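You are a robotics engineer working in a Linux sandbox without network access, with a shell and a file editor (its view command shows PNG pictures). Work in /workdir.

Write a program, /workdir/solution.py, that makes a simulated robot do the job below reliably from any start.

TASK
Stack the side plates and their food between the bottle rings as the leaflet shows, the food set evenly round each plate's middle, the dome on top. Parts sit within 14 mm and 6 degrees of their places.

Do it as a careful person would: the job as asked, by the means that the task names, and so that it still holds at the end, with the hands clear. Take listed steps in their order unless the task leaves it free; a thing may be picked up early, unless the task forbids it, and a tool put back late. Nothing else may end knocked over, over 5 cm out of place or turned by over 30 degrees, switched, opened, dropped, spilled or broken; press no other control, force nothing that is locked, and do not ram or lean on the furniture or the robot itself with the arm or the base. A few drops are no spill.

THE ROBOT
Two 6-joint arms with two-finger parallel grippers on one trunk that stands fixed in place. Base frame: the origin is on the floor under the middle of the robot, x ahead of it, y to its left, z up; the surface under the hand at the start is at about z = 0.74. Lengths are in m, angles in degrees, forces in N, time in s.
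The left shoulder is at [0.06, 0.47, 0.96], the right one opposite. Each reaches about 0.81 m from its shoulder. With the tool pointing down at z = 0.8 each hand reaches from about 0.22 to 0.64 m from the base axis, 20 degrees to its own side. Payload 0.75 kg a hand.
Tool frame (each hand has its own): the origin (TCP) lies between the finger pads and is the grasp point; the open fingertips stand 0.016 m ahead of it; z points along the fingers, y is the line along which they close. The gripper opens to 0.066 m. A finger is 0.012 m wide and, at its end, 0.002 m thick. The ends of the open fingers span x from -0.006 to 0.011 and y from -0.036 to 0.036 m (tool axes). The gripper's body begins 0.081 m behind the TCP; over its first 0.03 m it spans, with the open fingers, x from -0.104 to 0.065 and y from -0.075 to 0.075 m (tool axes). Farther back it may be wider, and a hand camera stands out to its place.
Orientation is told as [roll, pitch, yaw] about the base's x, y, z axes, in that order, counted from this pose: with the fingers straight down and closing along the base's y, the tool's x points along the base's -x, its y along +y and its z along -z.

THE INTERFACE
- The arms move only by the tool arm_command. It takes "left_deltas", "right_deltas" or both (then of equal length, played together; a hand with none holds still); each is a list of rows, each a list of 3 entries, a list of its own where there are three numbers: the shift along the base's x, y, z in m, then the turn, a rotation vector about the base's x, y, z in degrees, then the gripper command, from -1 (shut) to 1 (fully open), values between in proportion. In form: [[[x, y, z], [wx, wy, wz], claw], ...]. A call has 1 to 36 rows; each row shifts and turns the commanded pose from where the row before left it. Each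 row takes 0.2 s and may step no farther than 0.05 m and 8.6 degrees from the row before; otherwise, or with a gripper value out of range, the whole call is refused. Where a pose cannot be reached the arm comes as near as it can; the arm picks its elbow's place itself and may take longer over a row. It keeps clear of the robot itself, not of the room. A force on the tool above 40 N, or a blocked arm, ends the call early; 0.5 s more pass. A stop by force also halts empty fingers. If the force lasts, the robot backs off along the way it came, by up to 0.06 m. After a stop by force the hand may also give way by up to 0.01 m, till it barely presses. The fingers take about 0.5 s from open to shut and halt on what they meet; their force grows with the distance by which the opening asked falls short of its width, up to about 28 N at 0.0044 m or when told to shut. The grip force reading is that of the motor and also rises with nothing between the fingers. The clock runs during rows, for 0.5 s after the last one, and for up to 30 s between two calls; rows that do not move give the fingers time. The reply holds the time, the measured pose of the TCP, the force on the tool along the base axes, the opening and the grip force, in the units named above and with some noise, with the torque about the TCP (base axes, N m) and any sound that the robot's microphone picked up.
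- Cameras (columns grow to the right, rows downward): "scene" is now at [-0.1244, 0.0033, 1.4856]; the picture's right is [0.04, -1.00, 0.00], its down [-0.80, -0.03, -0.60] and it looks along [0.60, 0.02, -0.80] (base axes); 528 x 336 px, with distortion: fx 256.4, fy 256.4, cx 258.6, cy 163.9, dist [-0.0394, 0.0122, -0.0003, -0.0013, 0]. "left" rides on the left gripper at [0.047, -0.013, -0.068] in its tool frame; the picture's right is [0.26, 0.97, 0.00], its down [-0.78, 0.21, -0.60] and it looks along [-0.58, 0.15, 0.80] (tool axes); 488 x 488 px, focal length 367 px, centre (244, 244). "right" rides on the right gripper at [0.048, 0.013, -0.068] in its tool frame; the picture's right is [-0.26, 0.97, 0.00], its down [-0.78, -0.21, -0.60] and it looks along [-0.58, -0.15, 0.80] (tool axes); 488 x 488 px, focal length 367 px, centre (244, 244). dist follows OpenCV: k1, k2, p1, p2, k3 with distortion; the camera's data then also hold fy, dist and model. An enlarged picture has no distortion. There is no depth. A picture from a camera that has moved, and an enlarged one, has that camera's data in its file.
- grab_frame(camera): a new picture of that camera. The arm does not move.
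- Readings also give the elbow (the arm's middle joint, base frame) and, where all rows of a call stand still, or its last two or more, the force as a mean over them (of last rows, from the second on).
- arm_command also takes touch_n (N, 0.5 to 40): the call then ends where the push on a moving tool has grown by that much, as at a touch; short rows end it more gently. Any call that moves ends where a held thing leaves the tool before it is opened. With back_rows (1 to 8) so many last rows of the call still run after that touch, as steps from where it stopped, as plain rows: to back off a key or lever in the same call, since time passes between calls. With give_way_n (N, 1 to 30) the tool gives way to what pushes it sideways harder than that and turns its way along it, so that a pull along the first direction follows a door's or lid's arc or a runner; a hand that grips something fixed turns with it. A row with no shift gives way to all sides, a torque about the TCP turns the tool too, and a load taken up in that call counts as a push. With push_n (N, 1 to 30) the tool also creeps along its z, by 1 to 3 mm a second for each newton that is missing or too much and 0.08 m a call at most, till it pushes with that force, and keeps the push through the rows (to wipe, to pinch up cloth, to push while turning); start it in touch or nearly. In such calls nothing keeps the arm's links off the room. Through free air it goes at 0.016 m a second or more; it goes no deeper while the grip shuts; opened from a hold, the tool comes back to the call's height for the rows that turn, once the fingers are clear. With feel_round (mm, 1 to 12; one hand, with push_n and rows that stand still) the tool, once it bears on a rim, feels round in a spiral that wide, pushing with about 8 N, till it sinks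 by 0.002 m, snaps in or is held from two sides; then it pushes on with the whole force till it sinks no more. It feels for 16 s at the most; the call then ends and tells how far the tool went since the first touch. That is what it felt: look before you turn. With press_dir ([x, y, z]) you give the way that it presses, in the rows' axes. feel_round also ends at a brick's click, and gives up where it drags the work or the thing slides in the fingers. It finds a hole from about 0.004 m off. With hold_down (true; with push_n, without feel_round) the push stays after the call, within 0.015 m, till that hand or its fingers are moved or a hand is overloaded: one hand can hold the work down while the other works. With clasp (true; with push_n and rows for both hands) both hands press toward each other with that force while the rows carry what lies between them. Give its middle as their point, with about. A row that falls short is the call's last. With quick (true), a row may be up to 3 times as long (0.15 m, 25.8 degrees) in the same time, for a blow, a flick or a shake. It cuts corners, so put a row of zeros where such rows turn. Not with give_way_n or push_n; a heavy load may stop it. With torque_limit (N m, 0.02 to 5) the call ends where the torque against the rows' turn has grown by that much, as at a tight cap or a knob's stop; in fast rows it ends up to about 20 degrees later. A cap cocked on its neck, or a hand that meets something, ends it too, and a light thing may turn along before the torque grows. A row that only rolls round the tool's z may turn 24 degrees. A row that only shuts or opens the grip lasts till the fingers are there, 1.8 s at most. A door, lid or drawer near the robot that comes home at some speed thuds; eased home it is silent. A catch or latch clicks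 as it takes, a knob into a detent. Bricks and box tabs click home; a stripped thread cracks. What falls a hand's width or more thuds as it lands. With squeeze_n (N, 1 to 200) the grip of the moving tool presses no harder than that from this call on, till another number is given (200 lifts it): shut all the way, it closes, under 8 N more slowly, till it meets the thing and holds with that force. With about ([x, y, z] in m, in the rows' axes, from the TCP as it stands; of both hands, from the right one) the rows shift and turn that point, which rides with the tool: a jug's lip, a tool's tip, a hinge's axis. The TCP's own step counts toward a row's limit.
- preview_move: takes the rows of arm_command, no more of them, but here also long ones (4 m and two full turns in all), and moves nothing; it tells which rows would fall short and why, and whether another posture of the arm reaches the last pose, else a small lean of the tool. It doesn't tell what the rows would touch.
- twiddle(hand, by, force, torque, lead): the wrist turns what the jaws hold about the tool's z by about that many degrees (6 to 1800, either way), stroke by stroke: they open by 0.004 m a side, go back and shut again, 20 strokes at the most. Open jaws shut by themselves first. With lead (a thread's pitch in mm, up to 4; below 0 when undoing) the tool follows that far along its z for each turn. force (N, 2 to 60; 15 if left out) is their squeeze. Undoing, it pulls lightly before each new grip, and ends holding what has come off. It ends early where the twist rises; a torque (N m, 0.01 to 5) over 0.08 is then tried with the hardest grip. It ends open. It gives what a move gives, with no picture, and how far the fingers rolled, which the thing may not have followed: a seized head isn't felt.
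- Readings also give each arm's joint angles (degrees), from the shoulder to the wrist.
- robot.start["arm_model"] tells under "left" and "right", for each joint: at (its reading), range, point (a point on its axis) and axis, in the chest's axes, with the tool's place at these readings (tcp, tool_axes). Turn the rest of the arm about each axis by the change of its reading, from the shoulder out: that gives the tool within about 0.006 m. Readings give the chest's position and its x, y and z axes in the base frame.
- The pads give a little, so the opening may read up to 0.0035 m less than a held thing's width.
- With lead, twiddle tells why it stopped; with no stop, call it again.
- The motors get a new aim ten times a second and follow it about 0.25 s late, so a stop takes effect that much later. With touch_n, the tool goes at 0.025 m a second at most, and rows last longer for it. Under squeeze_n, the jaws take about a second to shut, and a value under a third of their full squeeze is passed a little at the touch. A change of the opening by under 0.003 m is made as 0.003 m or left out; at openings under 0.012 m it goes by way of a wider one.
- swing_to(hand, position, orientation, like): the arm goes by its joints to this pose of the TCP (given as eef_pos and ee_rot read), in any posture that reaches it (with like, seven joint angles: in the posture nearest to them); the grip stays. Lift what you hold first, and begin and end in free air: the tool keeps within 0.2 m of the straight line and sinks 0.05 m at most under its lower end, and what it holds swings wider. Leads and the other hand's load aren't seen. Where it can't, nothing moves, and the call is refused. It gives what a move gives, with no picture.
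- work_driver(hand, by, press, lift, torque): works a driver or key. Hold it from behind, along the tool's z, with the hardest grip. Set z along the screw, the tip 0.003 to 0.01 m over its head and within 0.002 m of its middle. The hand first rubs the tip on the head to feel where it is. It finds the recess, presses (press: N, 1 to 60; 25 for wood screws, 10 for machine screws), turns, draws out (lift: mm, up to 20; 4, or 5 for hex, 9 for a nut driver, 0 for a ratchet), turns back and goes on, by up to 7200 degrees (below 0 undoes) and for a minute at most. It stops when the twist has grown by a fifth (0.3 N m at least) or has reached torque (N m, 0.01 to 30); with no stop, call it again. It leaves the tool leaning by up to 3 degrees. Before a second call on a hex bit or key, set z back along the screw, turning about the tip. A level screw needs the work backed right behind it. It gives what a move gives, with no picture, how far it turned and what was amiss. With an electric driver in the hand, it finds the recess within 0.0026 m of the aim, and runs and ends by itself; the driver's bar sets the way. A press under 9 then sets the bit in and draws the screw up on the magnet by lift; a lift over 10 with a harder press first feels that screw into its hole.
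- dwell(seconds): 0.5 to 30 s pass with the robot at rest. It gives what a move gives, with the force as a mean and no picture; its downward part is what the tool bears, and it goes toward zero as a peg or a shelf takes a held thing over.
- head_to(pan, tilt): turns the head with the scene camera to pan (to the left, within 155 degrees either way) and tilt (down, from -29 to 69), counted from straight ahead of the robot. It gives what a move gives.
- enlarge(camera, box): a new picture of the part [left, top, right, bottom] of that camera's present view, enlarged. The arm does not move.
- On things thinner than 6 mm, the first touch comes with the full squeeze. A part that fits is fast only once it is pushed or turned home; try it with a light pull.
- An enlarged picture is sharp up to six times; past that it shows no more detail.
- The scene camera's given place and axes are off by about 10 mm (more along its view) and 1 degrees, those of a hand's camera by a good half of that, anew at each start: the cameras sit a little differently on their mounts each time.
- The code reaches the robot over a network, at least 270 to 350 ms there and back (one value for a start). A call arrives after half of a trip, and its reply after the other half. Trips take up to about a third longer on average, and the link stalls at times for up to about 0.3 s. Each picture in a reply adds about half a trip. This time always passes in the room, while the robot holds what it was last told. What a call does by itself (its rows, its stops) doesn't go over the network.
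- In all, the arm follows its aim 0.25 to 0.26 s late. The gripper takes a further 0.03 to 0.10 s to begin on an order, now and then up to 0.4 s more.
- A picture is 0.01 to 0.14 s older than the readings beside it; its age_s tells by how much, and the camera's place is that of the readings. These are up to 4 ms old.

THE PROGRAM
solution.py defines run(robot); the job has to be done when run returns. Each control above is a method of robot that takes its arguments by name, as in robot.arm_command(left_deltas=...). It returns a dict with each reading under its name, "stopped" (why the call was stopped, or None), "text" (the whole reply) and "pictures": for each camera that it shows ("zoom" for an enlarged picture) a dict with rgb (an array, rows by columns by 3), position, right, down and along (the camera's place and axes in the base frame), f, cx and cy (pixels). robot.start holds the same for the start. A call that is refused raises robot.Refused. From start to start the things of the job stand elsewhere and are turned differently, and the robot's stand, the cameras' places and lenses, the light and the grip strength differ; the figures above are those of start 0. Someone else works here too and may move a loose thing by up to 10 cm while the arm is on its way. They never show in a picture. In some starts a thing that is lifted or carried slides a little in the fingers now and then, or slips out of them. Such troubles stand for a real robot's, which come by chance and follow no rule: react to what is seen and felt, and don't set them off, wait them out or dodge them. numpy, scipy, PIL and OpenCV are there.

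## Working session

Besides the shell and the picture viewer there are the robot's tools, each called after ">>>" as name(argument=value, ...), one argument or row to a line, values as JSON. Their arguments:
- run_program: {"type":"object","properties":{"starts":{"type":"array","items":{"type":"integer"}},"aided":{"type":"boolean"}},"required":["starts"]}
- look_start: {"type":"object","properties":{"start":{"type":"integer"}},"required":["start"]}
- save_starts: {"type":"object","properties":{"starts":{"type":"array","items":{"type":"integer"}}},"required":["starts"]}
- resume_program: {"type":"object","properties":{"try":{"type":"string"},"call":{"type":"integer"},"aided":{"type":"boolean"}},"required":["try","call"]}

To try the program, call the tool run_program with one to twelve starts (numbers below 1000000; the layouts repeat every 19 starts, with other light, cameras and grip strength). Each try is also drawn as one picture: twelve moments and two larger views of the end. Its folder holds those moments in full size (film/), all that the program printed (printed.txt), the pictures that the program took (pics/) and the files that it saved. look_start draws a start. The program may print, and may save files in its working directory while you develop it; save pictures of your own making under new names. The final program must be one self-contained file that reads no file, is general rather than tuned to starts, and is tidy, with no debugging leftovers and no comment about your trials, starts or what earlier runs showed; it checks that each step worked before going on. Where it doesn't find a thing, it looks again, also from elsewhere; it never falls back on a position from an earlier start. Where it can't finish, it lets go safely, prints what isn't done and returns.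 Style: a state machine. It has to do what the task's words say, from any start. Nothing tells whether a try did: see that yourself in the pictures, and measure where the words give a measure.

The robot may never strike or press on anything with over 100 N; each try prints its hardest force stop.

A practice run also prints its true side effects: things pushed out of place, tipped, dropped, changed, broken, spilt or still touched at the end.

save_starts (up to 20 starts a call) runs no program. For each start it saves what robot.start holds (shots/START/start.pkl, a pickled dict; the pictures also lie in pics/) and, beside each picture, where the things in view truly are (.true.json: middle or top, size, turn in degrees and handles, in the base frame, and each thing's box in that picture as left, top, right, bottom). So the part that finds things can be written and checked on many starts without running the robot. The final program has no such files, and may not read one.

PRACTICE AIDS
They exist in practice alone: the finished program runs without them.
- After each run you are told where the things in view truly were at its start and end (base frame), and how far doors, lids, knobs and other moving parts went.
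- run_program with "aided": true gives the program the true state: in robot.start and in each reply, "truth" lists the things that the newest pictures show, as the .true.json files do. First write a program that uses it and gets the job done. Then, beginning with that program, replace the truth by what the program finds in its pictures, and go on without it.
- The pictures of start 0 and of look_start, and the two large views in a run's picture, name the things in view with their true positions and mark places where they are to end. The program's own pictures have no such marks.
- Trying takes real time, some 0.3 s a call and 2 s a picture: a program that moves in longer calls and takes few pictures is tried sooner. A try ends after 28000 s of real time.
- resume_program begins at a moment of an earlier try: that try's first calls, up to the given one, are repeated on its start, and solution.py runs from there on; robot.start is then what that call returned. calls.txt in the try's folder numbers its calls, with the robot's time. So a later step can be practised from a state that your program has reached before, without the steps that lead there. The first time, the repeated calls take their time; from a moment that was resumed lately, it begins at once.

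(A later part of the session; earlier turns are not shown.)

>>> run_program(
  starts=[45,46,49,50,51,52,53,54],
  aided=true,
)

```text
start 45: the program ran to its end; ended at 725 s after 328 calls; force stops 0; side effects: none; picture: runs/017_start45/film.png
truly, at the start (base frame, m): navy side plate middle [0.604, -0.098, 0.75], turned -92.0 degrees; pale blue side plate middle [0.588, 0.146, 0.75], turned -107.0 degrees; patterned side plate middle [0.687, -0.362, 0.75], turned -98.0 degrees; bottle ring middle [0.37, 0.277, 0.77], turned -93.0 degrees; bottle ring middle [0.385, 0.104, 0.77], turned -94.0 degrees; bottle dome middle [0.422, -0.398, 0.792], turned -97.0 degrees; apple piece middle [0.43, -0.047, 0.764], turned -98.0 degrees; apple piece middle [0.374, -0.044, 0.764], turned -98.0 degrees; apple piece middle [0.428, -0.132, 0.764], turned -93.0 degrees; brownie middle [0.324, -0.108, 0.76], turned 175.0 degrees; brownie middle [0.437, -0.247, 0.763], turned 160.0 degrees; mini pepper middle [0.365, -0.194, 0.761], turned 1.0 degrees; mini pepper middle [0.342, -0.251, 0.761], turned 161.0 degrees; snack board middle [0.397, -0.135, 0.745], turned -92.0 degrees
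truly, at the end (base frame, m): navy side plate middle [0.522, -0.601, 0.75], turned 147.0 degrees; pale blue side plate middle [0.588, 0.146, 0.75], turned -107.0 degrees; patterned side plate middle [0.687, -0.362, 0.75], turned -98.0 degrees; bottle ring middle [0.37, 0.277, 0.77], turned -93.0 degrees; bottle ring middle [0.385, 0.104, 0.77], turned -94.0 degrees; bottle dome middle [0.422, -0.398, 0.792], turned -97.0 degrees; apple piece middle [0.497, -0.615, 0.76], turned -60.0 degrees; apple piece middle [0.522, -0.569, 0.76], turned 179.0 degrees; apple piece middle [0.548, -0.616, 0.76], turned 61.0 degrees; brownie middle [0.323, -0.108, 0.76], turned 176.0 degrees; brownie middle [0.437, -0.247, 0.763], turned 160.0 degrees; mini pepper middle [0.365, -0.194, 0.761], turned 1.0 degrees; mini pepper middle [0.342, -0.251, 0.761], turned 161.0 degrees
5 245 20 y67 t1/0) open 0.0 F[ 6. -1. -4.] [0s]
carry: INJECTED drop at [ 56. -57.  88.]
 35 c203 recover  appl(4 6 -0 y1 t1/0) open 40.0 [0s]
 36 c205 survey   n=14 navy(6 6 -0 y0 t0/0) ?appl(4 6 -0 y1 t1/0) [1s]
 37 c211 decide   [0s]
 38 c211 inspect  appl(4 6 -0 y1 t1/0) -> appl(6 6 0 y-0 t0/0) s0.88  [1s]
 39 c221 survey   n=14 navy(6 6 -0 y0 t0/0) appl(6 6 0 y-0 t0/0) [1s]
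 40 c225 decide   right apple piece cost 0.6 w28/44 to [ 55.4 -60.8  75.9] tilt 0>0 [0s]
 41 c225 approach appl(5 6 -0 y-0 t0/0) open 66.1 s0.87 [1s]
 42 c233 grip     appl(2 6 -0 y-1 t0/0) open 26.3 F[-2.  1.  1.] [0s]
 43 c239 lift     appl(5 6 0 y-1 t0/0) open 26.3 F[ 0.  0. -5.] [0s]
 44 c242 carry    appl(6 6 1 y-1 t0/0) open 26.3 F[ 5. -1. -5.] [0s]
 45 c245 set_down appl(5 5 -0 y-1 t0/0) open 40.3 goal-err appl(6 6 -1 y-1 t0/0) F[12. -2. -5.] [0s]
 46 c251 check    appl(5 6 -0 y-0 t0/0) open 66.1 s0.87 goal-err appl(6 6 -1 y-1 t0/0) [0s]
 47 c254 survey   n=14 navy(6 6 -0 y0 t0/0) appl(5 6 -0 y-0 t0/0) [1s]
 48 c259 decide   right apple piece cost 0.8 w28/44 to [ 52.8 -56.3  75.9] tilt 0>0 [0s]
 49 c259 approach appl(-0 5 -1 y0 t0/0) open 66.1 s0.74 [1s]
 50 c267 grip     appl(-0 6 -1 y0 t0/0) open 26.9 F[2. 2. 3.] [0s]
 51 c271 lift     appl(0 4 -1 y1 t0/0) open 26.9 F[ 1.  3. -6.] [0s]
 52 c274 carry    appl(6 5 -1 y1 t0/0) open 26.9 F[ 1. -0.  3.] [0s]
 53 c279 set_down appl(6 9 -1 y1 t0/0) open 40.0 goal-err appl(6 6 -1 y1 t0/0) F[-0. -0. -6.] [0s]
 54 c284 check    appl(6 5 -0 y0 t0/0) open 66.1 s0.86 goal-err appl(6 6 -1 y1 t0/0) [0s]
 55 c287 survey   n=14 pale(-2 10 0 y0 t0/0) bott(-4 7 -0 y0 t0/0) [1s]
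 56 c292 decide   right apple piece cost 1.5 w28/44 to [ 50.2 -60.8  75.9] tilt 0>0 [0s]
 57 c292 approach appl(1 6 -0 y-0 t0/0) open 66.1 s0.76 [1s]
 58 c300 grip     appl(-0 6 -0 y-1 t0/1) open 25.8 F[-6. -6.  3.] [0s]
 59 c304 lift     appl(0 6 -1 y-1 t0/1) open 25.8 F[ 0. -0. -6.] [0s]
 60 c307 carry    appl(5 6 1 y0 t0/1) open 25.8 F[ 3. -0.  2.] [0s]
 61 c311 set_down appl(5 7 -0 y0 t0/0) open 39.8 goal-err appl(5 7 -1 y0 t0/0) F[ 0.  1. -5.] [0s]
 62 c320 check    appl(6 6 -0 y1 t0/0) open 65.8 s0.89 goal-err appl(5 7 -1 y0 t0/0) [0s]
 63 c323 survey   n=14 pale(-2 10 0 y0 t0/0) bott(-4 7 -0 y0 t0/0) [1s]
 64 c328 decide   [0s]
Not done (INJECTED drop at [ 56. -57.  88.]). Still to be stacked: bottle ring, pale blue plate, brownie, brownie, bottle ring, patterned plate, pepper, pepper, dome.
 65 c328 finish   [0s]
moves 8 mishaps 3 calls 329 sim 722.9 real 696

start 46: the program ran to its end; ended at 848 s after 377 calls; force stops 0; side effects: none; picture: runs/017_start46/film.png
truly, at the start (base frame, m): navy side plate middle [0.591, -0.129, 0.75], turned -94.0 degrees; pale blue side plate middle [0.585, 0.11, 0.75], turned -72.0 degrees; patterned side plate middle [0.605, -0.494, 0.75], turned -15.0 degrees; bottle ring middle [0.495, 0.329, 0.77], turned -75.0 degrees; bottle ring middle [0.368, 0.099, 0.77], turned -91.0 degrees; bottle dome middle [0.39, -0.438, 0.792], turned -86.0 degrees; apple piece middle [0.412, -0.065, 0.764], turned -95.0 degrees; apple piece middle [0.356, -0.065, 0.764], turned -95.0 degrees; apple piece middle [0.477, -0.323, 0.754], turned -87.0 degrees; brownie middle [0.404, -0.145, 0.763], turned -176.0 degrees; brownie middle [0.584, -0.275, 0.753], turned -71.0 degrees; mini pepper middle [0.354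, -0.215, 0.761], turned 4.0 degrees; mini pepper middle [0.339, -0.272, 0.761], turned -34.0 degrees; snack board middle [0.383, -0.155, 0.745], turned -90.0 degrees
truly, at the end (base frame, m): navy side plate middle [0.43, -0.625, 0.75], turned 136.0 degrees; pale blue side plate middle [0.585, 0.11, 0.75], turned -72.0 degrees; patterned side plate middle [0.556, -0.147, 0.75], turned 1.0 degrees; bottle ring middle [0.495, 0.329, 0.77], turned -75.0 degrees; bottle ring middle [0.368, 0.099, 0.77], turned -91.0 degrees; bottle dome middle [0.39, -0.438, 0.792], turned -86.0 degrees; apple piece middle [0.456, -0.639, 0.76], turned 59.0 degrees; apple piece middle [0.43, -0.595, 0.76], turned 180.0 degrees; apple piece middle [0.402, -0.638, 0.76], turned -60.0 degrees; brownie middle [0.404, -0.145, 0.763], turned -176.0 degrees; brownie middle [0.584, -0.275, 0.753], turned -71.0 degrees; mini pepper middle [0.354, -0.215, 0.761], turned 4.0 degrees; mini pepper middle [0.339, -0.273, 0.761], turned -34.0 degrees
 y-1 t0/0) open 66.1 s0.76 [1s]
 42 c241 grip     appl(-1 -1 -0 y-1 t0/0) open 26.5 F[4. 5. 2.] [0s]
 43 c246 lift     appl(-2 -1 -0 y-1 t0/0) open 26.5 F[ 1.  2. -6.] [0s]
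 44 c249 carry    appl(-1 -2 3 y0 t0/1) open 25.0 F[ 1. -1.  3.] [0s]
 45 c254 set_down appl(-2 -3 -1 y1 t0/0) open 40.1 goal-err appl(-2 -3 -1 y1 t0/0) F[ 6. -3. -5.] [0s]
 46 c259 check    appl(-2 -2 0 y-1 t0/0) open 66.1 s0.86 goal-err appl(-2 -3 -1 y1 t0/0) [0s]
 47 c262 survey   n=14  [1s]
 48 c267 decide   right apple piece cost 3.3 w28/44 to [ 42.8 -59.7  75.9] tilt 29>0 [0s]
 49 c267 approach appl(-3 -0 3 y0 t30/28) open 66.1 s0.86 [1s]
 50 c280 grip     appl(-4 -2 3 y0 t30/28) open 25.0 F[-3. -1.  2.] [0s]
 51 c284 lift     appl(-2 -3 2 y-0 t30/28) open 25.0 F[ 2.  2. -5.] [0s]
 52 c287 carry    appl(-1 -2 2 y-0 t1/2) open 25.0 F[-8.  4.  3.] [0s]
 53 c290 set_down appl(-2 -2 0 y-0 t0/0) open 36.0 goal-err appl(-2 -2 -1 y0 t0/0) F[-1.  1. -6.] [0s]
 54 c297 check    appl(-1 -2 -0 y-1 t0/0) open 66.1 s0.89 goal-err appl(-2 -2 -1 y0 t0/0) [0s]
 55 c300 survey   n=14  [1s]
 56 c305 decide   right patterned plate cost 1.9 w4/20 to [ 55.3 -14.7  75. ] tilt 0>0 [0s]
 57 c305 approach patt(0 -0 0 y0 t0/0) open 66.1 s0.79 [1s]
 58 c313 grip     patt(-8 2 0 y0 t0/0) open 4.0 F[-11.   3.   5.] [0s]
 59 c319 lift     patt(-4 -0 3 y0 t1/1) open 4.0 F[  5.  -4. -10.] [0s]
 60 c322 carry    patt(-1 -1 0 y0 t1/0) open 4.0 F[-11.  -4.   0.] [0s]
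 61 c326 set_down patt(-0 -0 1 y0 t0/0) open 15.8 goal-err patt(-3 -0 0 y0 t0/0) F[12.  4. -6.] [0s]
 62 c331 check    patt(-1 0 0 y0 t0/0) open 66.1 s0.87 goal-err patt(-3 -0 0 y0 t0/0) [0s]
 63 c334 survey   n=14  [1s]
 64 c339 decide   right apple piece cost 0.7 w28/44 to [ 40.2 -64.2  75.9] tilt 0>0 [0s]
 65 c339 approach appl(-1 -2 -0 y-0 t0/0) open 66.1 s0.84 [1s]
 66 c347 grip     appl(-1 -3 -0 y-0 t0/0) open 26.5 F[ 2. -0. -0.] [0s]
 67 c354 lift     appl(-1 -3 -0 y0 t1/1) open 26.5 F[ 2. -0. -6.] [0s]
 68 c357 carry    appl(-1 -2 -0 y0 t0/1) open 26.5 F[1. 0. 3.] [0s]
 69 c362 set_down appl(-1 -3 -0 y0 t0/0) open 40.3 goal-err appl(0 -4 -1 y0 t0/0) F[-1. -0. -5.] [0s]
 70 c368 check    appl(-1 -1 0 y-0 t0/0) open 66.1 s0.80 goal-err appl(0 -4 -1 y0 t0/0) [0s]
 71 c371 survey   n=14  [1s]
 72 c377 decide   [1s]
Not done (INJECTED drop at [ 53. -39.  84.]). Still to be stacked: bottle ring, pale blue plate, brownie, brownie, bottle ring, patterned plate, pepper, pepper, dome.
 73 c377 finish   [0s]
moves 9 mishaps 3 calls 378 sim 845.8 real 785

start 49: the program ran to its end; ended at 874 s after 387 calls; force stops 0; side effects: none; picture: runs/017_start49/film.png
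truly, at the start (base frame, m): navy side plate middle [0.551, -0.148, 0.75], turned -92.0 degrees; pale blue side plate middle [0.532, 0.102, 0.75], turned -78.0 degrees; patterned side plate middle [0.581, -0.468, 0.75], turned -84.0 degrees; bottle ring middle [0.326, 0.228, 0.77], turned -88.0 degrees; bottle ring middle [0.322, 0.011, 0.77], turned -95.0 degrees; bottle dome middle [0.337, -0.56, 0.792], turned -48.0 degrees; apple piece middle [0.363, -0.116, 0.764], turned -96.0 degrees; apple piece middle [0.307, -0.116, 0.764], turned -96.0 degrees; apple piece middle [0.365, -0.201, 0.764], turned -90.0 degrees; brownie middle [0.288, -0.194, 0.763], turned 56.0 degrees; brownie middle [0.365, -0.291, 0.763], turned -85.0 degrees; mini pepper middle [0.568, -0.304, 0.751], turned 11.0 degrees; mini pepper middle [0.294, -0.277, 0.761], turned 87.0 degrees; snack board middle [0.333, -0.205, 0.745], turned -90.0 degrees
truly, at the end (base frame, m): navy side plate middle [0.505, -0.677, 0.75], turned -178.0 degrees; pale blue side plate middle [0.532, 0.102, 0.75], turned -78.0 degrees; patterned side plate middle [0.581, -0.468, 0.75], turned -84.0 degrees; bottle ring middle [0.326, 0.228, 0.77], turned -88.0 degrees; bottle ring middle [0.322, 0.011, 0.77], turned -95.0 degrees; bottle dome middle [0.337, -0.56, 0.792], turned -48.0 degrees; apple piece middle [0.507, -0.647, 0.76], turned -180.0 degrees; apple piece middle [0.485, -0.692, 0.755], turned 118.0 degrees; apple piece middle [0.533, -0.693, 0.76], turned 62.0 degrees; brownie middle [0.288, -0.194, 0.763], turned 56.0 degrees; brownie middle [0.365, -0.29, 0.763], turned -85.0 degrees; mini pepper middle [0.568, -0.304, 0.751], turned 11.0 degrees; mini pepper middle [0.294, -0.277, 0.761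], turned 87.0 degrees; snack board middle [0.333, -0.205, 0.745], turned -90.0 degrees
 43 c258 lift     appl(-1 2 2 y-3 t22/28) open 24.4 F[-1.  2. -6.] [0s]
 44 c261 carry    appl(1 3 1 y-2 t0/6) open 24.4 F[-12.   4.   1.] [0s]
 45 c265 set_down appl(-1 2 -0 y-2 t0/0) open 40.3 goal-err appl(-1 2 -1 y-2 t0/0) F[ 5. -3. -4.] [0s]
 46 c271 check    appl(-0 2 -0 y-0 t0/0) open 65.9 s0.88 goal-err appl(-1 2 -1 y-2 t0/0) [0s]
 47 c274 survey   n=14  [1s]
 48 c279 decide   right apple piece cost 0.5 w28/44 to [ 50.6 -64.6  75.9] tilt 0>0 [5s]
 49 c279 approach appl(-1 3 -1 y-0 t0/0) open 65.9 s0.74 [1s]
 50 c287 grip     appl(0 3 -1 y-0 t0/0) open 26.5 F[ 1. -0.  0.] [0s]
 51 c293 lift     appl(-1 2 -0 y0 t1/1) open 26.5 F[-1. -2. -5.] [0s]
 52 c296 carry    appl(1 1 0 y-0 t0/0) open 26.5 F[-3.  2.  2.] [0s]
 53 c300 set_down appl(1 3 -0 y0 t0/0) open 40.3 goal-err appl(-1 1 -1 y0 t0/0) F[-3.  1. -5.] [0s]
 54 c305 check    appl(1 1 -0 y-0 t0/0) open 65.9 s0.86 goal-err appl(-1 1 -1 y0 t0/0) [0s]
 55 c308 survey   n=14  [1s]
 56 c313 decide   right apple piece cost 12.9 w56/66 to [ 48.1 -21.9  75.9] tilt 125>37 [5s]
 57 c313 approach appl(1 6 1 y180 t117/133) open 65.9 s0.82 [1s]
 58 c324 grip     appl(0 7 1 y180 t117/133) open 54.4 F[-4. -0.  2.] [0s]
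 59 c329 lift     appl(1 6 1 y179 t117/132) open 54.4 F[ 7.  1. -5.] [0s]
 60 c332 carry    appl(-1 1 5 y-179 t37/148) open 54.4 F[-6. -8.  2.] [1s]
 61 c338 set_down appl(8 -0 10 y-179 t37/110) open 65.9 goal-err appl(6 -1 10 y-179 t37/110) F[ 6.  6. -7.] [0s]
 62 c343 check    appl(-6 2 5 y-175 t0/110) open 65.9 s0.64 goal-err appl(6 -1 10 y-179 t37/110) [0s]
 63 c346 survey   n=14 appl(-6 2 5 y-175 t0/110) [1s]
 64 c351 decide   right apple piece cost 0.6 w28/44 to [ 48.  -69.1  75.9] tilt 0>0 [0s]
 65 c351 approach appl(-4 2 5 y-179 t0/110) open 65.9 s0.79 [1s]
 66 c359 grip     appl(-4 3 5 y-179 t0/110) open 27.3 F[-3. -3.  4.] [0s]
 67 c364 lift     appl(-3 2 4 y-178 t1/110) open 27.3 F[ 1.  1. -6.] [0s]
 68 c367 carry    appl(-2 0 6 y-179 t0/110) open 27.1 F[0. 1. 4.] [0s]
 69 c371 set_down appl(-2 -1 6 y-178 t1/110) open 36.1 goal-err appl(-5 1 4 y-178 t0/110) F[-0.  0. -6.] [0s]
 70 c379 check    appl(-1 -1 5 y-179 t0/110) open 65.9 s0.90 goal-err appl(-5 1 4 y-178 t0/110) [0s]
 71 c382 survey   n=14 appl(-1 -1 5 y-179 t0/110) [1s]
 72 c387 decide   [0s]
Not done (INJECTED drop at [ 55. -61.  84.]). Still to be stacked: bottle ring, pale blue plate, brownie, brownie, bottle ring, patterned plate, pepper, pepper, dome.
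 73 c387 finish   [0s]
moves 9 mishaps 3 calls 388 sim 871.8 real 825

start 50: the program ran to its end; ended at 328 s after 129 calls; force stops 0; side effects: st apple2 is still touched; picture: runs/017_start50/film.png
truly, at the start (base frame, m): navy side plate middle [0.591, -0.136, 0.75], turned -102.0 degrees; pale blue side plate middle [0.603, 0.124, 0.75], turned -96.0 degrees; patterned side plate middle [0.649, -0.379, 0.75], turned -84.0 degrees; bottle ring middle [0.391, 0.297, 0.77], turned -107.0 degrees; bottle ring middle [0.388, 0.104, 0.77], turned -68.0 degrees; bottle dome middle [0.394, -0.489, 0.792], turned 173.0 degrees; apple piece middle [0.42, -0.049, 0.764], turned -94.0 degrees; apple piece middle [0.364, -0.051, 0.764], turned -94.0 degrees; apple piece middle [0.424, -0.134, 0.764], turned -89.0 degrees; brownie middle [0.324, -0.148, 0.761], turned 29.0 degrees; brownie middle [0.434, -0.255, 0.763], turned 78.0 degrees; mini pepper middle [0.366, -0.201, 0.761], turned 5.0 degrees; mini pepper middle [0.341, -0.266, 0.761], turned 55.0 degrees; snack board middle [0.393, -0.14, 0.745], turned -88.0 degrees
truly, at the end (base frame, m): navy side plate middle [0.562, -0.607, 0.75], turned 167.0 degrees; pale blue side plate middle [0.603, 0.124, 0.75], turned -96.0 degrees; patterned side plate middle [0.649, -0.379, 0.75], turned -84.0 degrees; bottle ring middle [0.391, 0.297, 0.77], turned -107.0 degrees; bottle ring middle [0.388, 0.104, 0.77], turned -68.0 degrees; bottle dome middle [0.394, -0.489, 0.792], turned 173.0 degrees; apple piece middle [0.42, -0.049, 0.764], turned -94.0 degrees; apple piece middle [0.364, -0.051, 0.764], turned -94.0 degrees; apple piece middle [0.573, -0.405, 0.863], turned 147.0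 degrees; brownie middle [0.323, -0.149, 0.761], turned 29.0 degrees; brownie middle [0.434, -0.255, 0.763], turned 78.0 degrees; mini pepper middle [0.365, -0.201, 0.761], turned 5.0 degrees; mini pepper middle [0.341, -0.266, 0.761], turned 55.0 degrees; snack board middle [0.393, -0.14, 0.745], turned -88.0 degrees
  0 c0   start    [0s]
  1 c6   calibrate n=14 pale(0 0 0 y0 t0/0) navy(0 -1 -0 y0 t0/0) patt(2 -2 -0 y0 t0/0) bott(1 2 -0 y-0 t0/0) bott(1 -0 -0 y-0 t0/0) dome(0 -3 -0 y-0 t0/0) boar - brow(-5 -2 7 y1 t45/19)
   left [ 0.1  0.7 -0.4  0.  -0.1  2.9 -2.3  0.8  0.3 -0.  -0.4  0.   2.6 -1.4 -1.1  0.1  0.2  0.1]
   right [ 0.6  0.  -0.  -2.3 -0.3  0.8 -1.2  0.4  1.5 -0.1  0.1  0.1 12.3  0.1 -7.  -0.1 -0.6  0.1]
   head [ 0.3 -4.4 13.3  0.9 -1.  -0.7] [27s]
  2 c65  decide   right navy plate cost 2.0 w4/20 to [ 56.1 -61.1  75. ] tilt 0>0 [0s]
  3 c65  approach navy(-0 -2 0 y0 t0/0) open 66.0 s0.87 [1s]
  4 c74  grip     navy(-0 -8 0 y0 t0/0) open 4.2 F[3. 1. 0.] [0s]
  5 c81  lift     navy(2 -5 1 y0 t6/6) open 5.2 F[  6.   7. -11.] [0s]
  6 c84  carry    navy(1 -3 1 y0 t3/4) open 5.7 F[-12.  -1.  -1.] [0s]
  7 c89  set_down navy(2 -3 1 y0 t1/0) open 15.6 goal-err navy(-1 -4 0 y0 t0/0) F[ 2. -1. -6.] [0s]
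  8 c94  check    navy(-1 -3 0 y0 t0/0) open 66.0 s0.83 goal-err navy(-1 -4 0 y0 t0/0) [0s]
  9 c97  survey   n=14 brow(-5 -2 7 y1 t45/19) [1s]
 10 c102 decide   right apple piece cost 0.8 w28/44 to [ 58.7 -62.5  75.9] tilt 0>0 [0s]
 11 c102 approach appl(1 -1 -0 y-0 t0/0) open 66.0 s0.76 [1s]
 12 c110 grip     appl(1 -0 -0 y-0 t0/0) open 27.3 F[-6. -5.  4.] [0s]
 13 c116 lift     appl(0 -1 -1 y0 t1/1) open 27.0 F[ 2.  0. -6.] [0s]
 14 c119 carry    appl(3 -87 25 y5 t1/0) open 28.9 F[ 9. -2. -2.] [0s]
carry: INJECTED drop at [ 57. -41.  86.]
 15 c126 recover  appl(3 -2 7 y-1 t71/103) open 28.9 [0s]
Traceback (most recent call last):
  File "solution.py", line 2444, in run
    try: j.run()
         ~~~~~^^
  File "solution.py", line 1957, in run
    state = getattr(self, state.name.lower())()
  File "solution.py", line 2420, in g
    st=f()
  File "solution.py", line 2303, in recover
    return self.rescue()
           ~~~~~~~~~~~^^
  File "solution.py", line 2313, in rescue
    for axes in [np.eye(3)] + [frame[:3, :3]] * is_askew(move.thing):
                              ~~~~~~~~~~~~~~~~^~~~~~~~~~~~~~~~~~~~~~
TypeError: can't multiply sequence by non-int of type 'numpy.bool'
moves 2 mishaps 1 calls 130 sim 326.9 real 293

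start 51: the program ran to its end; ended at 1784 s after 657 calls; force stops 0; side effects: none; picture: runs/017_start51/film.png
truly, at the start (base frame, m): navy side plate middle [0.535, 0.037, 0.75], turned 166.0 degrees; pale blue side plate middle [0.543, 0.276, 0.75], turned -92.0 degrees; patterned side plate middle [0.563, -0.297, 0.75], turned 179.0 degrees; bottle ring middle [0.387, 0.454, 0.77], turned -90.0 degrees; bottle ring middle [0.323, 0.253, 0.77], turned -93.0 degrees; bottle dome middle [0.332, -0.275, 0.792], turned 152.0 degrees; apple piece middle [0.355, 0.073, 0.764], turned -95.0 degrees; apple piece middle [0.299, 0.072, 0.764], turned -95.0 degrees; apple piece middle [0.359, -0.012, 0.764], turned -89.0 degrees; brownie middle [0.282, 0.001, 0.763], turned -7.0 degrees; brownie middle [0.36, -0.102, 0.763], turned -84.0 degrees; mini pepper middle [0.299, -0.078, 0.761], turned 4.0 degrees; mini pepper middle [0.3, -0.126, 0.761], turned 7.0 degrees; snack board middle [0.327, -0.018, 0.745], turned -89.0 degrees; stacking leaflet middle [0.808, 0.334, 0.873], turned -93.0 degrees
truly, at the end (base frame, m): navy side plate middle [0.433, -0.479, 0.75], turned 36.0 degrees; pale blue side plate middle [0.543, 0.276, 0.75], turned -92.0 degrees; patterned side plate middle [0.563, -0.297, 0.75], turned 179.0 degrees; bottle ring middle [0.387, 0.454, 0.77], turned -90.0 degrees; bottle ring middle [0.323, 0.253, 0.77], turned -93.0 degrees; bottle dome middle [0.332, -0.275, 0.792], turned 152.0 degrees; apple piece middle [0.431, -0.448, 0.76], turned -179.0 degrees; apple piece middle [0.509, 0.458, 0.749], turned -150.0 degrees; apple piece middle [0.461, -0.492, 0.76], turned 61.0 degrees; brownie middle [0.279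, 0.001, 0.763], turned -8.0 degrees; brownie middle [0.357, -0.103, 0.763], turned -84.0 degrees; mini pepper middle [0.296, -0.078, 0.761], turned 4.0 degrees; mini pepper middle [0.296, -0.126, 0.761], turned 7.0 degrees
[15s]
108 c550 survey   n=14 navy(-1 -4 0 y0 t0/0) appl(-2 -5 -0 y-1 t0/0) appl(-0 -5 -0 y-1 t0/0) ?appl(8 -5 7 y180 t8/110) [1s]
109 c554 decide   [0s]
110 c554 inspect  appl(8 -5 7 y180 t8/110) -> appl(8 -5 7 y180 t8/110) s0.52 REMOVED [10s]
111 c562 survey   n=14 navy(-1 -4 0 y0 t0/0) appl(-2 -5 -0 y-1 t0/0) appl(-0 -5 -0 y-1 t0/0) ?appl(166 236 13 y143 t0/0) [4s]
112 c566 decide   [0s]
113 c566 inspect  appl(166 236 13 y143 t0/0) -> appl(166 236 13 y143 t0/0) s0.52 REMOVED [11s]
114 c574 survey   n=13 navy(-1 -4 0 y0 t0/0) appl(-2 -5 -0 y-1 t0/0) [4s]
115 c578 decide   [0s]
116 c578 search   n=14 navy(-1 -4 0 y0 t0/0) appl(-2 -5 -0 y-1 t0/0) appl(-0 -5 -0 y-1 t0/0) ?appl(8 -4 5 y-179 t0/110) [12s]
117 c590 survey   n=14 navy(-1 -4 0 y0 t0/0) appl(-2 -5 -0 y-1 t0/0) appl(-0 -5 -0 y-1 t0/0) ?appl(8 -4 5 y-179 t0/110) [1s]
118 c594 decide   [0s]
119 c594 inspect  appl(8 -4 5 y-179 t0/110) -> appl(8 -4 5 y-179 t0/110) s0.55 REMOVED [11s]
120 c602 survey   n=14 navy(-1 -4 0 y0 t0/0) appl(-2 -5 -0 y-1 t0/0) appl(-0 -5 -0 y-1 t0/0) ?appl(162 216 5 y112 t82/0) [4s]
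121 c606 decide   [0s]
122 c606 inspect  appl(162 216 5 y112 t82/0) -> appl(147 188 -6 y121 t125/0) s0.59  [11s]
123 c616 survey   n=14 navy(-1 -4 0 y0 t0/0) appl(-2 -5 -0 y-1 t0/0) appl(-0 -5 -0 y-1 t0/0) appl(147 188 -6 y121 t125/0) [1s]
124 c620 decide   right apple piece cost 22.0 w56/66 to [ 44.1 -11.5  74.9] tilt 125>125 [9s]
125 c620 approach appl(147 188 -6 y121 t125/0) open 65.9 s0.51 [0s]
approach: the apple piece is not where it was seen
126 c624 recover  appl(147 188 -6 y121 t125/0) open 65.9 [0s]
127 c626 survey   n=14 navy(-1 -4 0 y0 t0/0) appl(-2 -5 -0 y-1 t0/0) appl(-0 -5 -0 y-1 t0/0) ?appl(147 188 -6 y121 t125/0) [1s]
128 c631 decide   [0s]
129 c631 inspect  appl(147 188 -6 y121 t125/0) -> appl(147 188 -6 y121 t125/0) s0.54 REMOVED [11s]
130 c641 survey   n=14 navy(-1 -4 0 y0 t0/0) appl(-2 -5 -0 y-1 t0/0) appl(-0 -5 -0 y-1 t0/0) ?appl(162 216 4 y112 t90/0) [4s]
131 c645 decide   [0s]
132 c645 inspect  appl(162 216 4 y112 t90/0) -> appl(162 216 4 y112 t90/0) s0.51 REMOVED [11s]
133 c653 survey   n=13 navy(-1 -4 0 y0 t0/0) appl(-2 -5 -0 y-1 t0/0) [4s]
134 c657 decide   [0s]
135 c657 search   n=13 navy(-1 -4 0 y0 t0/0) appl(-2 -5 -0 y-1 t0/0) [0s]
Not done (not found: apple piece). Still to be stacked: apple piece, bottle ring, pale blue plate, brownie, brownie, bottle ring, patterned plate, pepper, pepper, dome.
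136 c657 finish   [0s]
moves 10 mishaps 5 calls 658 sim 1772.1 real 1628

start 52: the program ran to its end; ended at 750 s after 343 calls; force stops 0; side effects: none; picture: runs/017_start52/film.png
truly, at the start (base frame, m): navy side plate middle [0.536, -0.095, 0.75], turned 178.0 degrees; pale blue side plate middle [0.538, 0.169, 0.75], turned -98.0 degrees; patterned side plate middle [0.575, -0.346, 0.75], turned -96.0 degrees; bottle ring middle [0.328, 0.318, 0.77], turned -82.0 degrees; bottle ring middle [0.327, 0.116, 0.77], turned -93.0 degrees; bottle dome middle [0.377, -0.407, 0.792], turned -176.0 degrees; apple piece middle [0.36, -0.012, 0.764], turned -97.0 degrees; apple piece middle [0.304, -0.011, 0.764], turned -97.0 degrees; apple piece middle [0.36, -0.097, 0.764], turned -92.0 degrees; brownie middle [0.299, -0.126, 0.763], turned 13.0 degrees; brownie middle [0.359, -0.187, 0.763], turned -86.0 degrees; mini pepper middle [0.288, -0.195, 0.761], turned 167.0 degrees; mini pepper middle [0.383, -0.291, 0.751], turned -10.0 degrees; snack board middle [0.329, -0.101, 0.745], turned -91.0 degrees
truly, at the end (base frame, m): navy side plate middle [0.527, 0.406, 0.75], turned -37.0 degrees; pale blue side plate middle [0.538, 0.169, 0.75], turned -98.0 degrees; patterned side plate middle [0.575, -0.346, 0.75], turned -96.0 degrees; bottle ring middle [0.328, 0.318, 0.77], turned -82.0 degrees; bottle ring middle [0.327, 0.116, 0.77], turned -93.0 degrees; bottle dome middle [0.377, -0.407, 0.792], turned -176.0 degrees; apple piece middle [0.528, 0.438, 0.76], turned -178.0 degrees; apple piece middle [0.554, 0.391, 0.76], turned 60.0 degrees; apple piece middle [0.502, 0.39, 0.76], turned -60.0 degrees; brownie middle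 [0.299, -0.126, 0.763], turned 13.0 degrees; brownie middle [0.358, -0.186, 0.763], turned -86.0 degrees; mini pepper middle [0.288, -0.195, 0.761], turned 167.0 degrees; mini pepper middle [0.383, -0.291, 0.751], turned -10.0 degrees
t1/0) open 0.0 F[ 11. -12.  -1.] [0s]
carry: INJECTED drop at [42. -2. 88.]
 31 c197 recover  appl(7 10 0 y-2 t1/0) open 40.0 [0s]
 32 c199 survey   n=14 ?appl(7 10 0 y-2 t1/0) [1s]
 33 c205 decide   [0s]
 34 c205 inspect  appl(7 10 0 y-2 t1/0) -> appl(2 -3 -0 y-1 t0/0) s0.83  [1s]
 35 c213 survey   n=14  [1s]
 36 c217 decide   left apple piece cost 9.4 w56/66 to [50.4 39.1 75.9] tilt 0>0 [1s]
 37 c217 approach appl(2 -1 -0 y-1 t0/0) open 66.0 s0.86 [1s]
 38 c226 grip     appl(2 -1 -0 y-0 t0/1) open 55.3 F[-8. 14.  3.] [0s]
 39 c235 lift     appl(2 -0 -1 y-1 t1/1) open 55.3 F[ 1. -1. -5.] [0s]
 40 c238 carry    appl(-84 -244 15 y-24 t1/0) open 0.0 F[ 3. -1.  1.] [0s]
carry: INJECTED drop at [52. 22. 88.]
 41 c244 recover  appl(29 18 5 y-7 t49/0) open 66.0 [0s]
recover: a pose is out of the left hand's reach
 42 c245 recover  [0s]
 43 c245 survey   n=14 ?appl(29 18 5 y-7 t49/0) [1s]
 44 c251 decide   [0s]
 45 c251 inspect  appl(29 18 5 y-7 t49/0) -> appl(3 -1 -0 y-1 t0/0) s0.79  [9s]
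 46 c261 survey   n=14  [1s]
 47 c265 decide   left apple piece cost 0.7 w28/44 to [50.4 39.1 75.9] tilt 0>0 [0s]
 48 c265 approach appl(2 -1 1 y-1 t2/0) open 66.0 s0.79 [1s]
 49 c272 grip     appl(3 0 1 y-1 t2/0) open 26.0 F[ 6. -3.  0.] [0s]
 50 c277 lift     appl(2 -0 2 y-1 t3/1) open 26.0 F[ 0.  0. -5.] [0s]
 51 c280 carry    appl(-7 -95 24 y-15 t3/41) open 0.0 F[ 6. -4. -3.] [0s]
carry: INJECTED drop at [52. 31. 88.]
 52 c285 recover  appl(12 8 5 y-11 t1/41) open 40.0 [0s]
 53 c287 survey   n=14 ?appl(12 8 5 y-11 t1/41) [1s]
 54 c293 decide   [0s]
 55 c293 inspect  appl(12 8 5 y-11 t1/41) -> appl(3 0 0 y2 t45/41) s0.79  [9s]
 56 c302 survey   n=14  [1s]
 57 c306 decide   left apple piece cost 2.0 w28/44 to [50.4 39.1 75.9] tilt 45>0 [0s]
 58 c306 approach appl(2 -2 3 y2 t46/41) open 66.0 s0.82 [1s]
 59 c316 grip     appl(2 -2 3 y2 t46/42) open 24.1 F[ 8. -6.  1.] [0s]
 60 c322 lift     appl(2 -2 3 y2 t45/42) open 24.1 F[ 2. -2. -6.] [0s]
 61 c325 carry    appl(2 1 3 y-1 t0/4) open 24.1 F[-8. -0.  2.] [1s]
 62 c329 set_down appl(1 -0 -2 y0 t0/0) open 39.9 goal-err appl(2 1 -1 y0 t0/0) F[ 2. -0. -6.] [0s]
 63 c335 check    appl(3 0 0 y-1 t0/0) open 65.9 s0.82 goal-err appl(2 1 -1 y0 t0/0) [0s]
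 64 c338 survey   n=14  [1s]
 65 c343 decide   [0s]
Not done (INJECTED drop at [52. 31. 88.]). Still to be stacked: bottle ring, pale blue plate, brownie, brownie, bottle ring, patterned plate, pepper, pepper, dome.
 66 c343 finish   [0s]
moves 8 mishaps 4 calls 344 sim 747.7 real 695

start 53: the program ran to its end; ended at 821 s after 373 calls; force stops 0; side effects: none; picture: runs/017_start53/film.png
truly, at the start (base frame, m): navy side plate middle [0.581, -0.022, 0.75], turned -89.0 degrees; pale blue side plate middle [0.602, 0.266, 0.75], turned -101.0 degrees; patterned side plate middle [0.637, -0.309, 0.75], turned -71.0 degrees; bottle ring middle [0.381, 0.401, 0.77], turned 176.0 degrees; bottle ring middle [0.387, 0.218, 0.77], turned -78.0 degrees; bottle dome middle [0.412, -0.324, 0.792], turned -89.0 degrees; apple piece middle [0.418, 0.019, 0.764], turned -93.0 degrees; apple piece middle [0.362, 0.016, 0.764], turned -93.0 degrees; apple piece middle [0.424, -0.066, 0.764], turned -88.0 degrees; brownie middle [0.348, -0.066, 0.763], turned -77.0 degrees; brownie middle [0.438, -0.188, 0.763], turned 101.0 degrees; mini pepper middle [0.314, -0.28, 0.751], turned -94.0 degrees; mini pepper middle [0.301, 0.055, 0.751], turned 78.0 degrees; snack board middle [0.393, -0.072, 0.745], turned -87.0 degrees
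truly, at the end (base frame, m): navy side plate middle [0.518, -0.515, 0.75], turned 144.0 degrees; pale blue side plate middle [0.602, 0.266, 0.75], turned -101.0 degrees; patterned side plate middle [0.637, -0.309, 0.75], turned -71.0 degrees; bottle ring middle [0.381, 0.401, 0.77], turned 176.0 degrees; bottle ring middle [0.387, 0.218, 0.77], turned -78.0 degrees; bottle dome middle [0.412, -0.324, 0.792], turned -89.0 degrees; apple piece middle [0.518, -0.485, 0.76], turned -179.0 degrees; apple piece middle [0.49, -0.53, 0.76], turned -60.0 degrees; apple piece middle [0.545, -0.532, 0.76], turned 62.0 degrees; brownie middle [0.347, -0.066, 0.763], turned -77.0 degrees; brownie middle [0.438, -0.188, 0.763], turned 101.0 degrees; mini pepper middle [0.314, -0.28, 0.751], turned -94.0 degrees; mini pepper middle [0.301, 0.055, 0.751], turned 78.0 degrees
pl(1 -0 -0 y-1 t0/0) open 55.4 F[-6. -7.  2.] [0s]
 42 c234 lift     appl(2 -0 0 y-1 t1/0) open 55.4 F[ 5.  7. -4.] [0s]
 43 c237 carry    appl(7 -42 26 y-57 t1/0) open 0.4 F[-7.  3.  3.] [0s]
carry: INJECTED drop at [ 54. -44.  86.]
 44 c243 recover  appl(5 -23 21 y-0 t70/83) open 65.9 [0s]
 45 c245 survey   n=14 ?appl(5 -23 21 y-0 t70/83) [1s]
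 46 c251 decide   [0s]
 47 c251 inspect  appl(5 -23 21 y-0 t70/83) -> appl(3 -0 1 y-1 t85/83) s0.87  [10s]
 48 c261 survey   n=14  [1s]
 49 c265 decide   right apple piece cost 2.3 w28/44 to [ 52.1 -48.6  75.9] tilt 0>0 [6s]
 50 c265 approach appl(2 0 -0 y-1 t0/0) open 65.9 s0.75 [1s]
 51 c273 grip     appl(5 0 -0 y0 t0/0) open 26.1 F[14. 15. -2.] [0s]
 52 c279 lift     appl(2 1 -0 y-0 t1/1) open 26.1 F[ 2.  3. -6.] [0s]
 53 c282 carry    appl(3 -0 1 y0 t0/1) open 26.1 F[ 7. -2. -4.] [0s]
 54 c287 set_down appl(3 1 1 y-1 t0/0) open 40.2 goal-err appl(3 -1 -1 y-1 t0/0) F[10. -0. -5.] [0s]
 55 c294 check    appl(3 -1 0 y-1 t0/0) open 65.9 s0.88 goal-err appl(3 -1 -1 y-1 t0/0) [0s]
 56 c297 survey   n=14  [1s]
 57 c302 decide   right apple piece cost 7.4 w57/66 to [ 51.3 -12.3  75.9] tilt 85>37 [6s]
 58 c302 approach appl(3 -1 1 y-1 t81/84) open 65.9 s0.85 [1s]
 59 c310 grip     appl(3 -1 1 y-1 t81/84) open 56.2 F[ 4.  1. -0.] [0s]
 60 c316 lift     appl(4 -0 1 y-0 t82/84) open 56.2 F[-0.  0. -6.] [0s]
 61 c319 carry    appl(2 -0 2 y-0 t37/39) open 56.2 F[-9. -7.  3.] [1s]
 62 c323 set_down appl(10 9 7 y-3 t37/0) open 61.6 goal-err appl(11 7 5 y-4 t37/0) F[ 8.  5. -7.] [0s]
 63 c329 check    appl(3 1 -0 y-3 t0/0) open 65.9 s0.73 goal-err appl(11 7 5 y-4 t37/0) [0s]
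 64 c332 survey   n=14  [1s]
 65 c337 decide   right apple piece cost 2.0 w28/44 to [ 49.5 -53.1  75.9] tilt 0>0 [0s]
 66 c337 approach appl(3 1 -0 y-1 t0/0) open 65.9 s0.83 [1s]
 67 c345 grip     appl(3 2 -0 y0 t0/0) open 26.5 F[-5. -3.  2.] [0s]
 68 c352 lift     appl(2 0 -0 y0 t1/0) open 26.5 F[11.  7. -5.] [0s]
 69 c355 carry    appl(4 -0 2 y0 t0/0) open 26.1 F[-3.  0.  3.] [0s]
 70 c359 set_down appl(4 -0 0 y-0 t0/0) open 40.2 goal-err appl(5 -1 -1 y0 t0/0) F[-1.  0. -6.] [0s]
 71 c365 check    appl(4 -1 -1 y-0 t0/0) open 65.9 s0.87 goal-err appl(5 -1 -1 y0 t0/0) [0s]
 72 c368 survey   n=14  [1s]
 73 c373 decide   [0s]
Not done (INJECTED drop at [ 54. -44.  86.]). Still to be stacked: bottle ring, pale blue plate, brownie, brownie, bottle ring, patterned plate, pepper, pepper, dome.
 74 c373 finish   [0s]
moves 9 mishaps 4 calls 374 sim 819.1 real 790

start 54: the program ran to its end; ended at 922 s after 402 calls; force stops 0; side effects: none; picture: runs/017_start54/film.png
truly, at the start (base frame, m): navy side plate middle [0.609, -0.105, 0.75], turned -91.0 degrees; pale blue side plate middle [0.578, 0.137, 0.75], turned -85.0 degrees; patterned side plate middle [0.626, -0.418, 0.75], turned 31.0 degrees; bottle ring middle [0.374, 0.258, 0.77], turned -98.0 degrees; bottle ring middle [0.39, 0.081, 0.77], turned -92.0 degrees; bottle dome middle [0.406, -0.403, 0.792], turned -98.0 degrees; apple piece middle [0.418, -0.068, 0.764], turned -96.0 degrees; apple piece middle [0.362, -0.067, 0.764], turned -96.0 degrees; apple piece middle [0.419, -0.153, 0.764], turned -91.0 degrees; brownie middle [0.357, -0.151, 0.763], turned -91.0 degrees; brownie middle [0.418, -0.243, 0.763], turned -86.0 degrees; mini pepper middle [0.333, -0.211,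 0.761], turned 160.0 degrees; mini pepper middle [0.362, -0.28, 0.761], turned 90.0 degrees; snack board middle [0.387, -0.157, 0.745], turned -91.0 degrees
truly, at the end (base frame, m): navy side plate middle [0.479, -0.603, 0.75], turned 141.0 degrees; pale blue side plate middle [0.578, 0.137, 0.75], turned -85.0 degrees; patterned side plate middle [0.626, -0.418, 0.75], turned 31.0 degrees; bottle ring middle [0.374, 0.258, 0.77], turned -98.0 degrees; bottle ring middle [0.39, 0.081, 0.77], turned -92.0 degrees; bottle dome middle [0.406, -0.403, 0.792], turned -98.0 degrees; apple piece middle [0.479, -0.572, 0.76], turned -178.0 degrees; apple piece middle [0.505, -0.619, 0.76], turned 61.0 degrees; apple piece middle [0.455, -0.615, 0.755], turned 120.0 degrees; brownie middle [0.357, -0.151, 0.763], turned -91.0 degrees; brownie middle [0.418, -0.243, 0.763], turned -86.0 degrees; mini pepper middle [0.333, -0.211, 0.761], turned 160.0 degrees; mini pepper middle [0.362, -0.28, 0.761], turned 90.0 degrees
 [0s]
 47 c277 survey   n=14 bott(1 4 -0 y-0 t0/0) appl(-9 3 5 y-179 t0/110) ?appl(-39 -32 17 y10 t70/0) [1s]
 48 c283 decide   [0s]
 49 c283 inspect  appl(-39 -32 17 y10 t70/0) -> appl(-5 -2 -0 y0 t0/0) s0.90  [9s]
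 50 c293 survey   n=14 bott(1 4 -0 y-0 t0/0) appl(-9 3 5 y-179 t0/110) [1s]
 51 c297 decide   right apple piece cost 1.4 w28/44 to [ 49.7 -61.8  75.9] tilt 0>0 [0s]
 52 c297 approach appl(-3 -1 -0 y-1 t0/0) open 65.6 s0.86 [1s]
 53 c306 grip     appl(-4 -3 -0 y-1 t0/0) open 26.2 F[-8. -9.  3.] [0s]
 54 c310 lift     appl(-2 -1 -0 y-1 t0/1) open 26.2 F[ 2.  1. -5.] [0s]
 55 c313 carry    appl(-9 -1 0 y-1 t0/1) open 26.2 F[-0.  1.  3.] [0s]
 56 c317 set_down appl(-8 0 -1 y-1 t0/0) open 39.9 goal-err appl(-8 1 -1 y-1 t0/0) F[ 8. -3. -4.] [0s]
 57 c323 check    appl(-8 -0 0 y-1 t0/0) open 66.0 s0.86 goal-err appl(-8 1 -1 y-1 t0/0) [0s]
 58 c326 survey   n=14 bott(1 4 -0 y-0 t0/0) appl(-9 3 5 y-179 t0/110) [1s]
 59 c331 decide   right apple piece cost 1.9 w28/44 to [ 47.1 -57.3  75.9] tilt 0>0 [1s]
 60 c331 approach appl(-6 -1 0 y-0 t0/0) open 66.0 s0.84 [1s]
 61 c339 grip     appl(-7 -3 0 y-1 t0/1) open 26.4 F[-9. -2.  4.] [0s]
 62 c344 lift     appl(-7 -2 -0 y-1 t1/1) open 26.4 F[-0. -2. -6.] [0s]
 63 c347 carry    appl(-8 -1 1 y-1 t1/1) open 26.4 F[-4.  3.  2.] [0s]
 64 c350 set_down appl(-8 -1 -0 y-2 t0/0) open 40.3 goal-err appl(-8 -1 -1 y-2 t0/0) F[ 1.  0. -6.] [0s]
 65 c356 check    appl(-7 -1 0 y-1 t0/0) open 66.0 s0.86 goal-err appl(-8 -1 -1 y-2 t0/0) [0s]
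 66 c359 survey   n=14 bott(1 4 -0 y-0 t0/0) appl(-9 3 5 y-179 t0/110) [1s]
 67 c364 decide   right apple piece cost 7.7 w56/66 to [ 44.5 -61.8  75.9] tilt 0>0 [0s]
 68 c364 approach appl(-9 3 5 y-179 t0/110) open 66.0 s0.79 [1s]
 69 c372 grip     appl(-10 4 5 y180 t0/110) open 55.4 F[ 2. -1.  2.] [0s]
 70 c380 lift     appl(-9 3 4 y-180 t0/110) open 55.4 F[-1.  0. -7.] [0s]
 71 c383 carry    appl(-10 -2 4 y180 t0/111) open 55.4 F[1. 0. 3.] [0s]
 72 c387 set_down appl(-9 -2 5 y180 t0/110) open 66.0 goal-err appl(-10 -3 4 y-180 t0/110) F[ 7. -3. -6.] [0s]
 73 c393 check    appl(-10 -2 5 y-180 t0/110) open 66.0 s0.90 goal-err appl(-10 -3 4 y-180 t0/110) [0s]
 74 c396 survey   n=14 bott(1 4 -0 y-0 t0/0) appl(-10 -2 5 y-180 t0/110) [1s]
 75 c402 decide   [0s]
Not done (INJECTED drop at [ 53. -44.  86.]). Still to be stacked: bottle ring, pale blue plate, brownie, brownie, bottle ring, patterned plate, pepper, pepper, dome.
 76 c402 finish   [0s]
moves 9 mishaps 3 calls 403 sim 920.1 real 860
```

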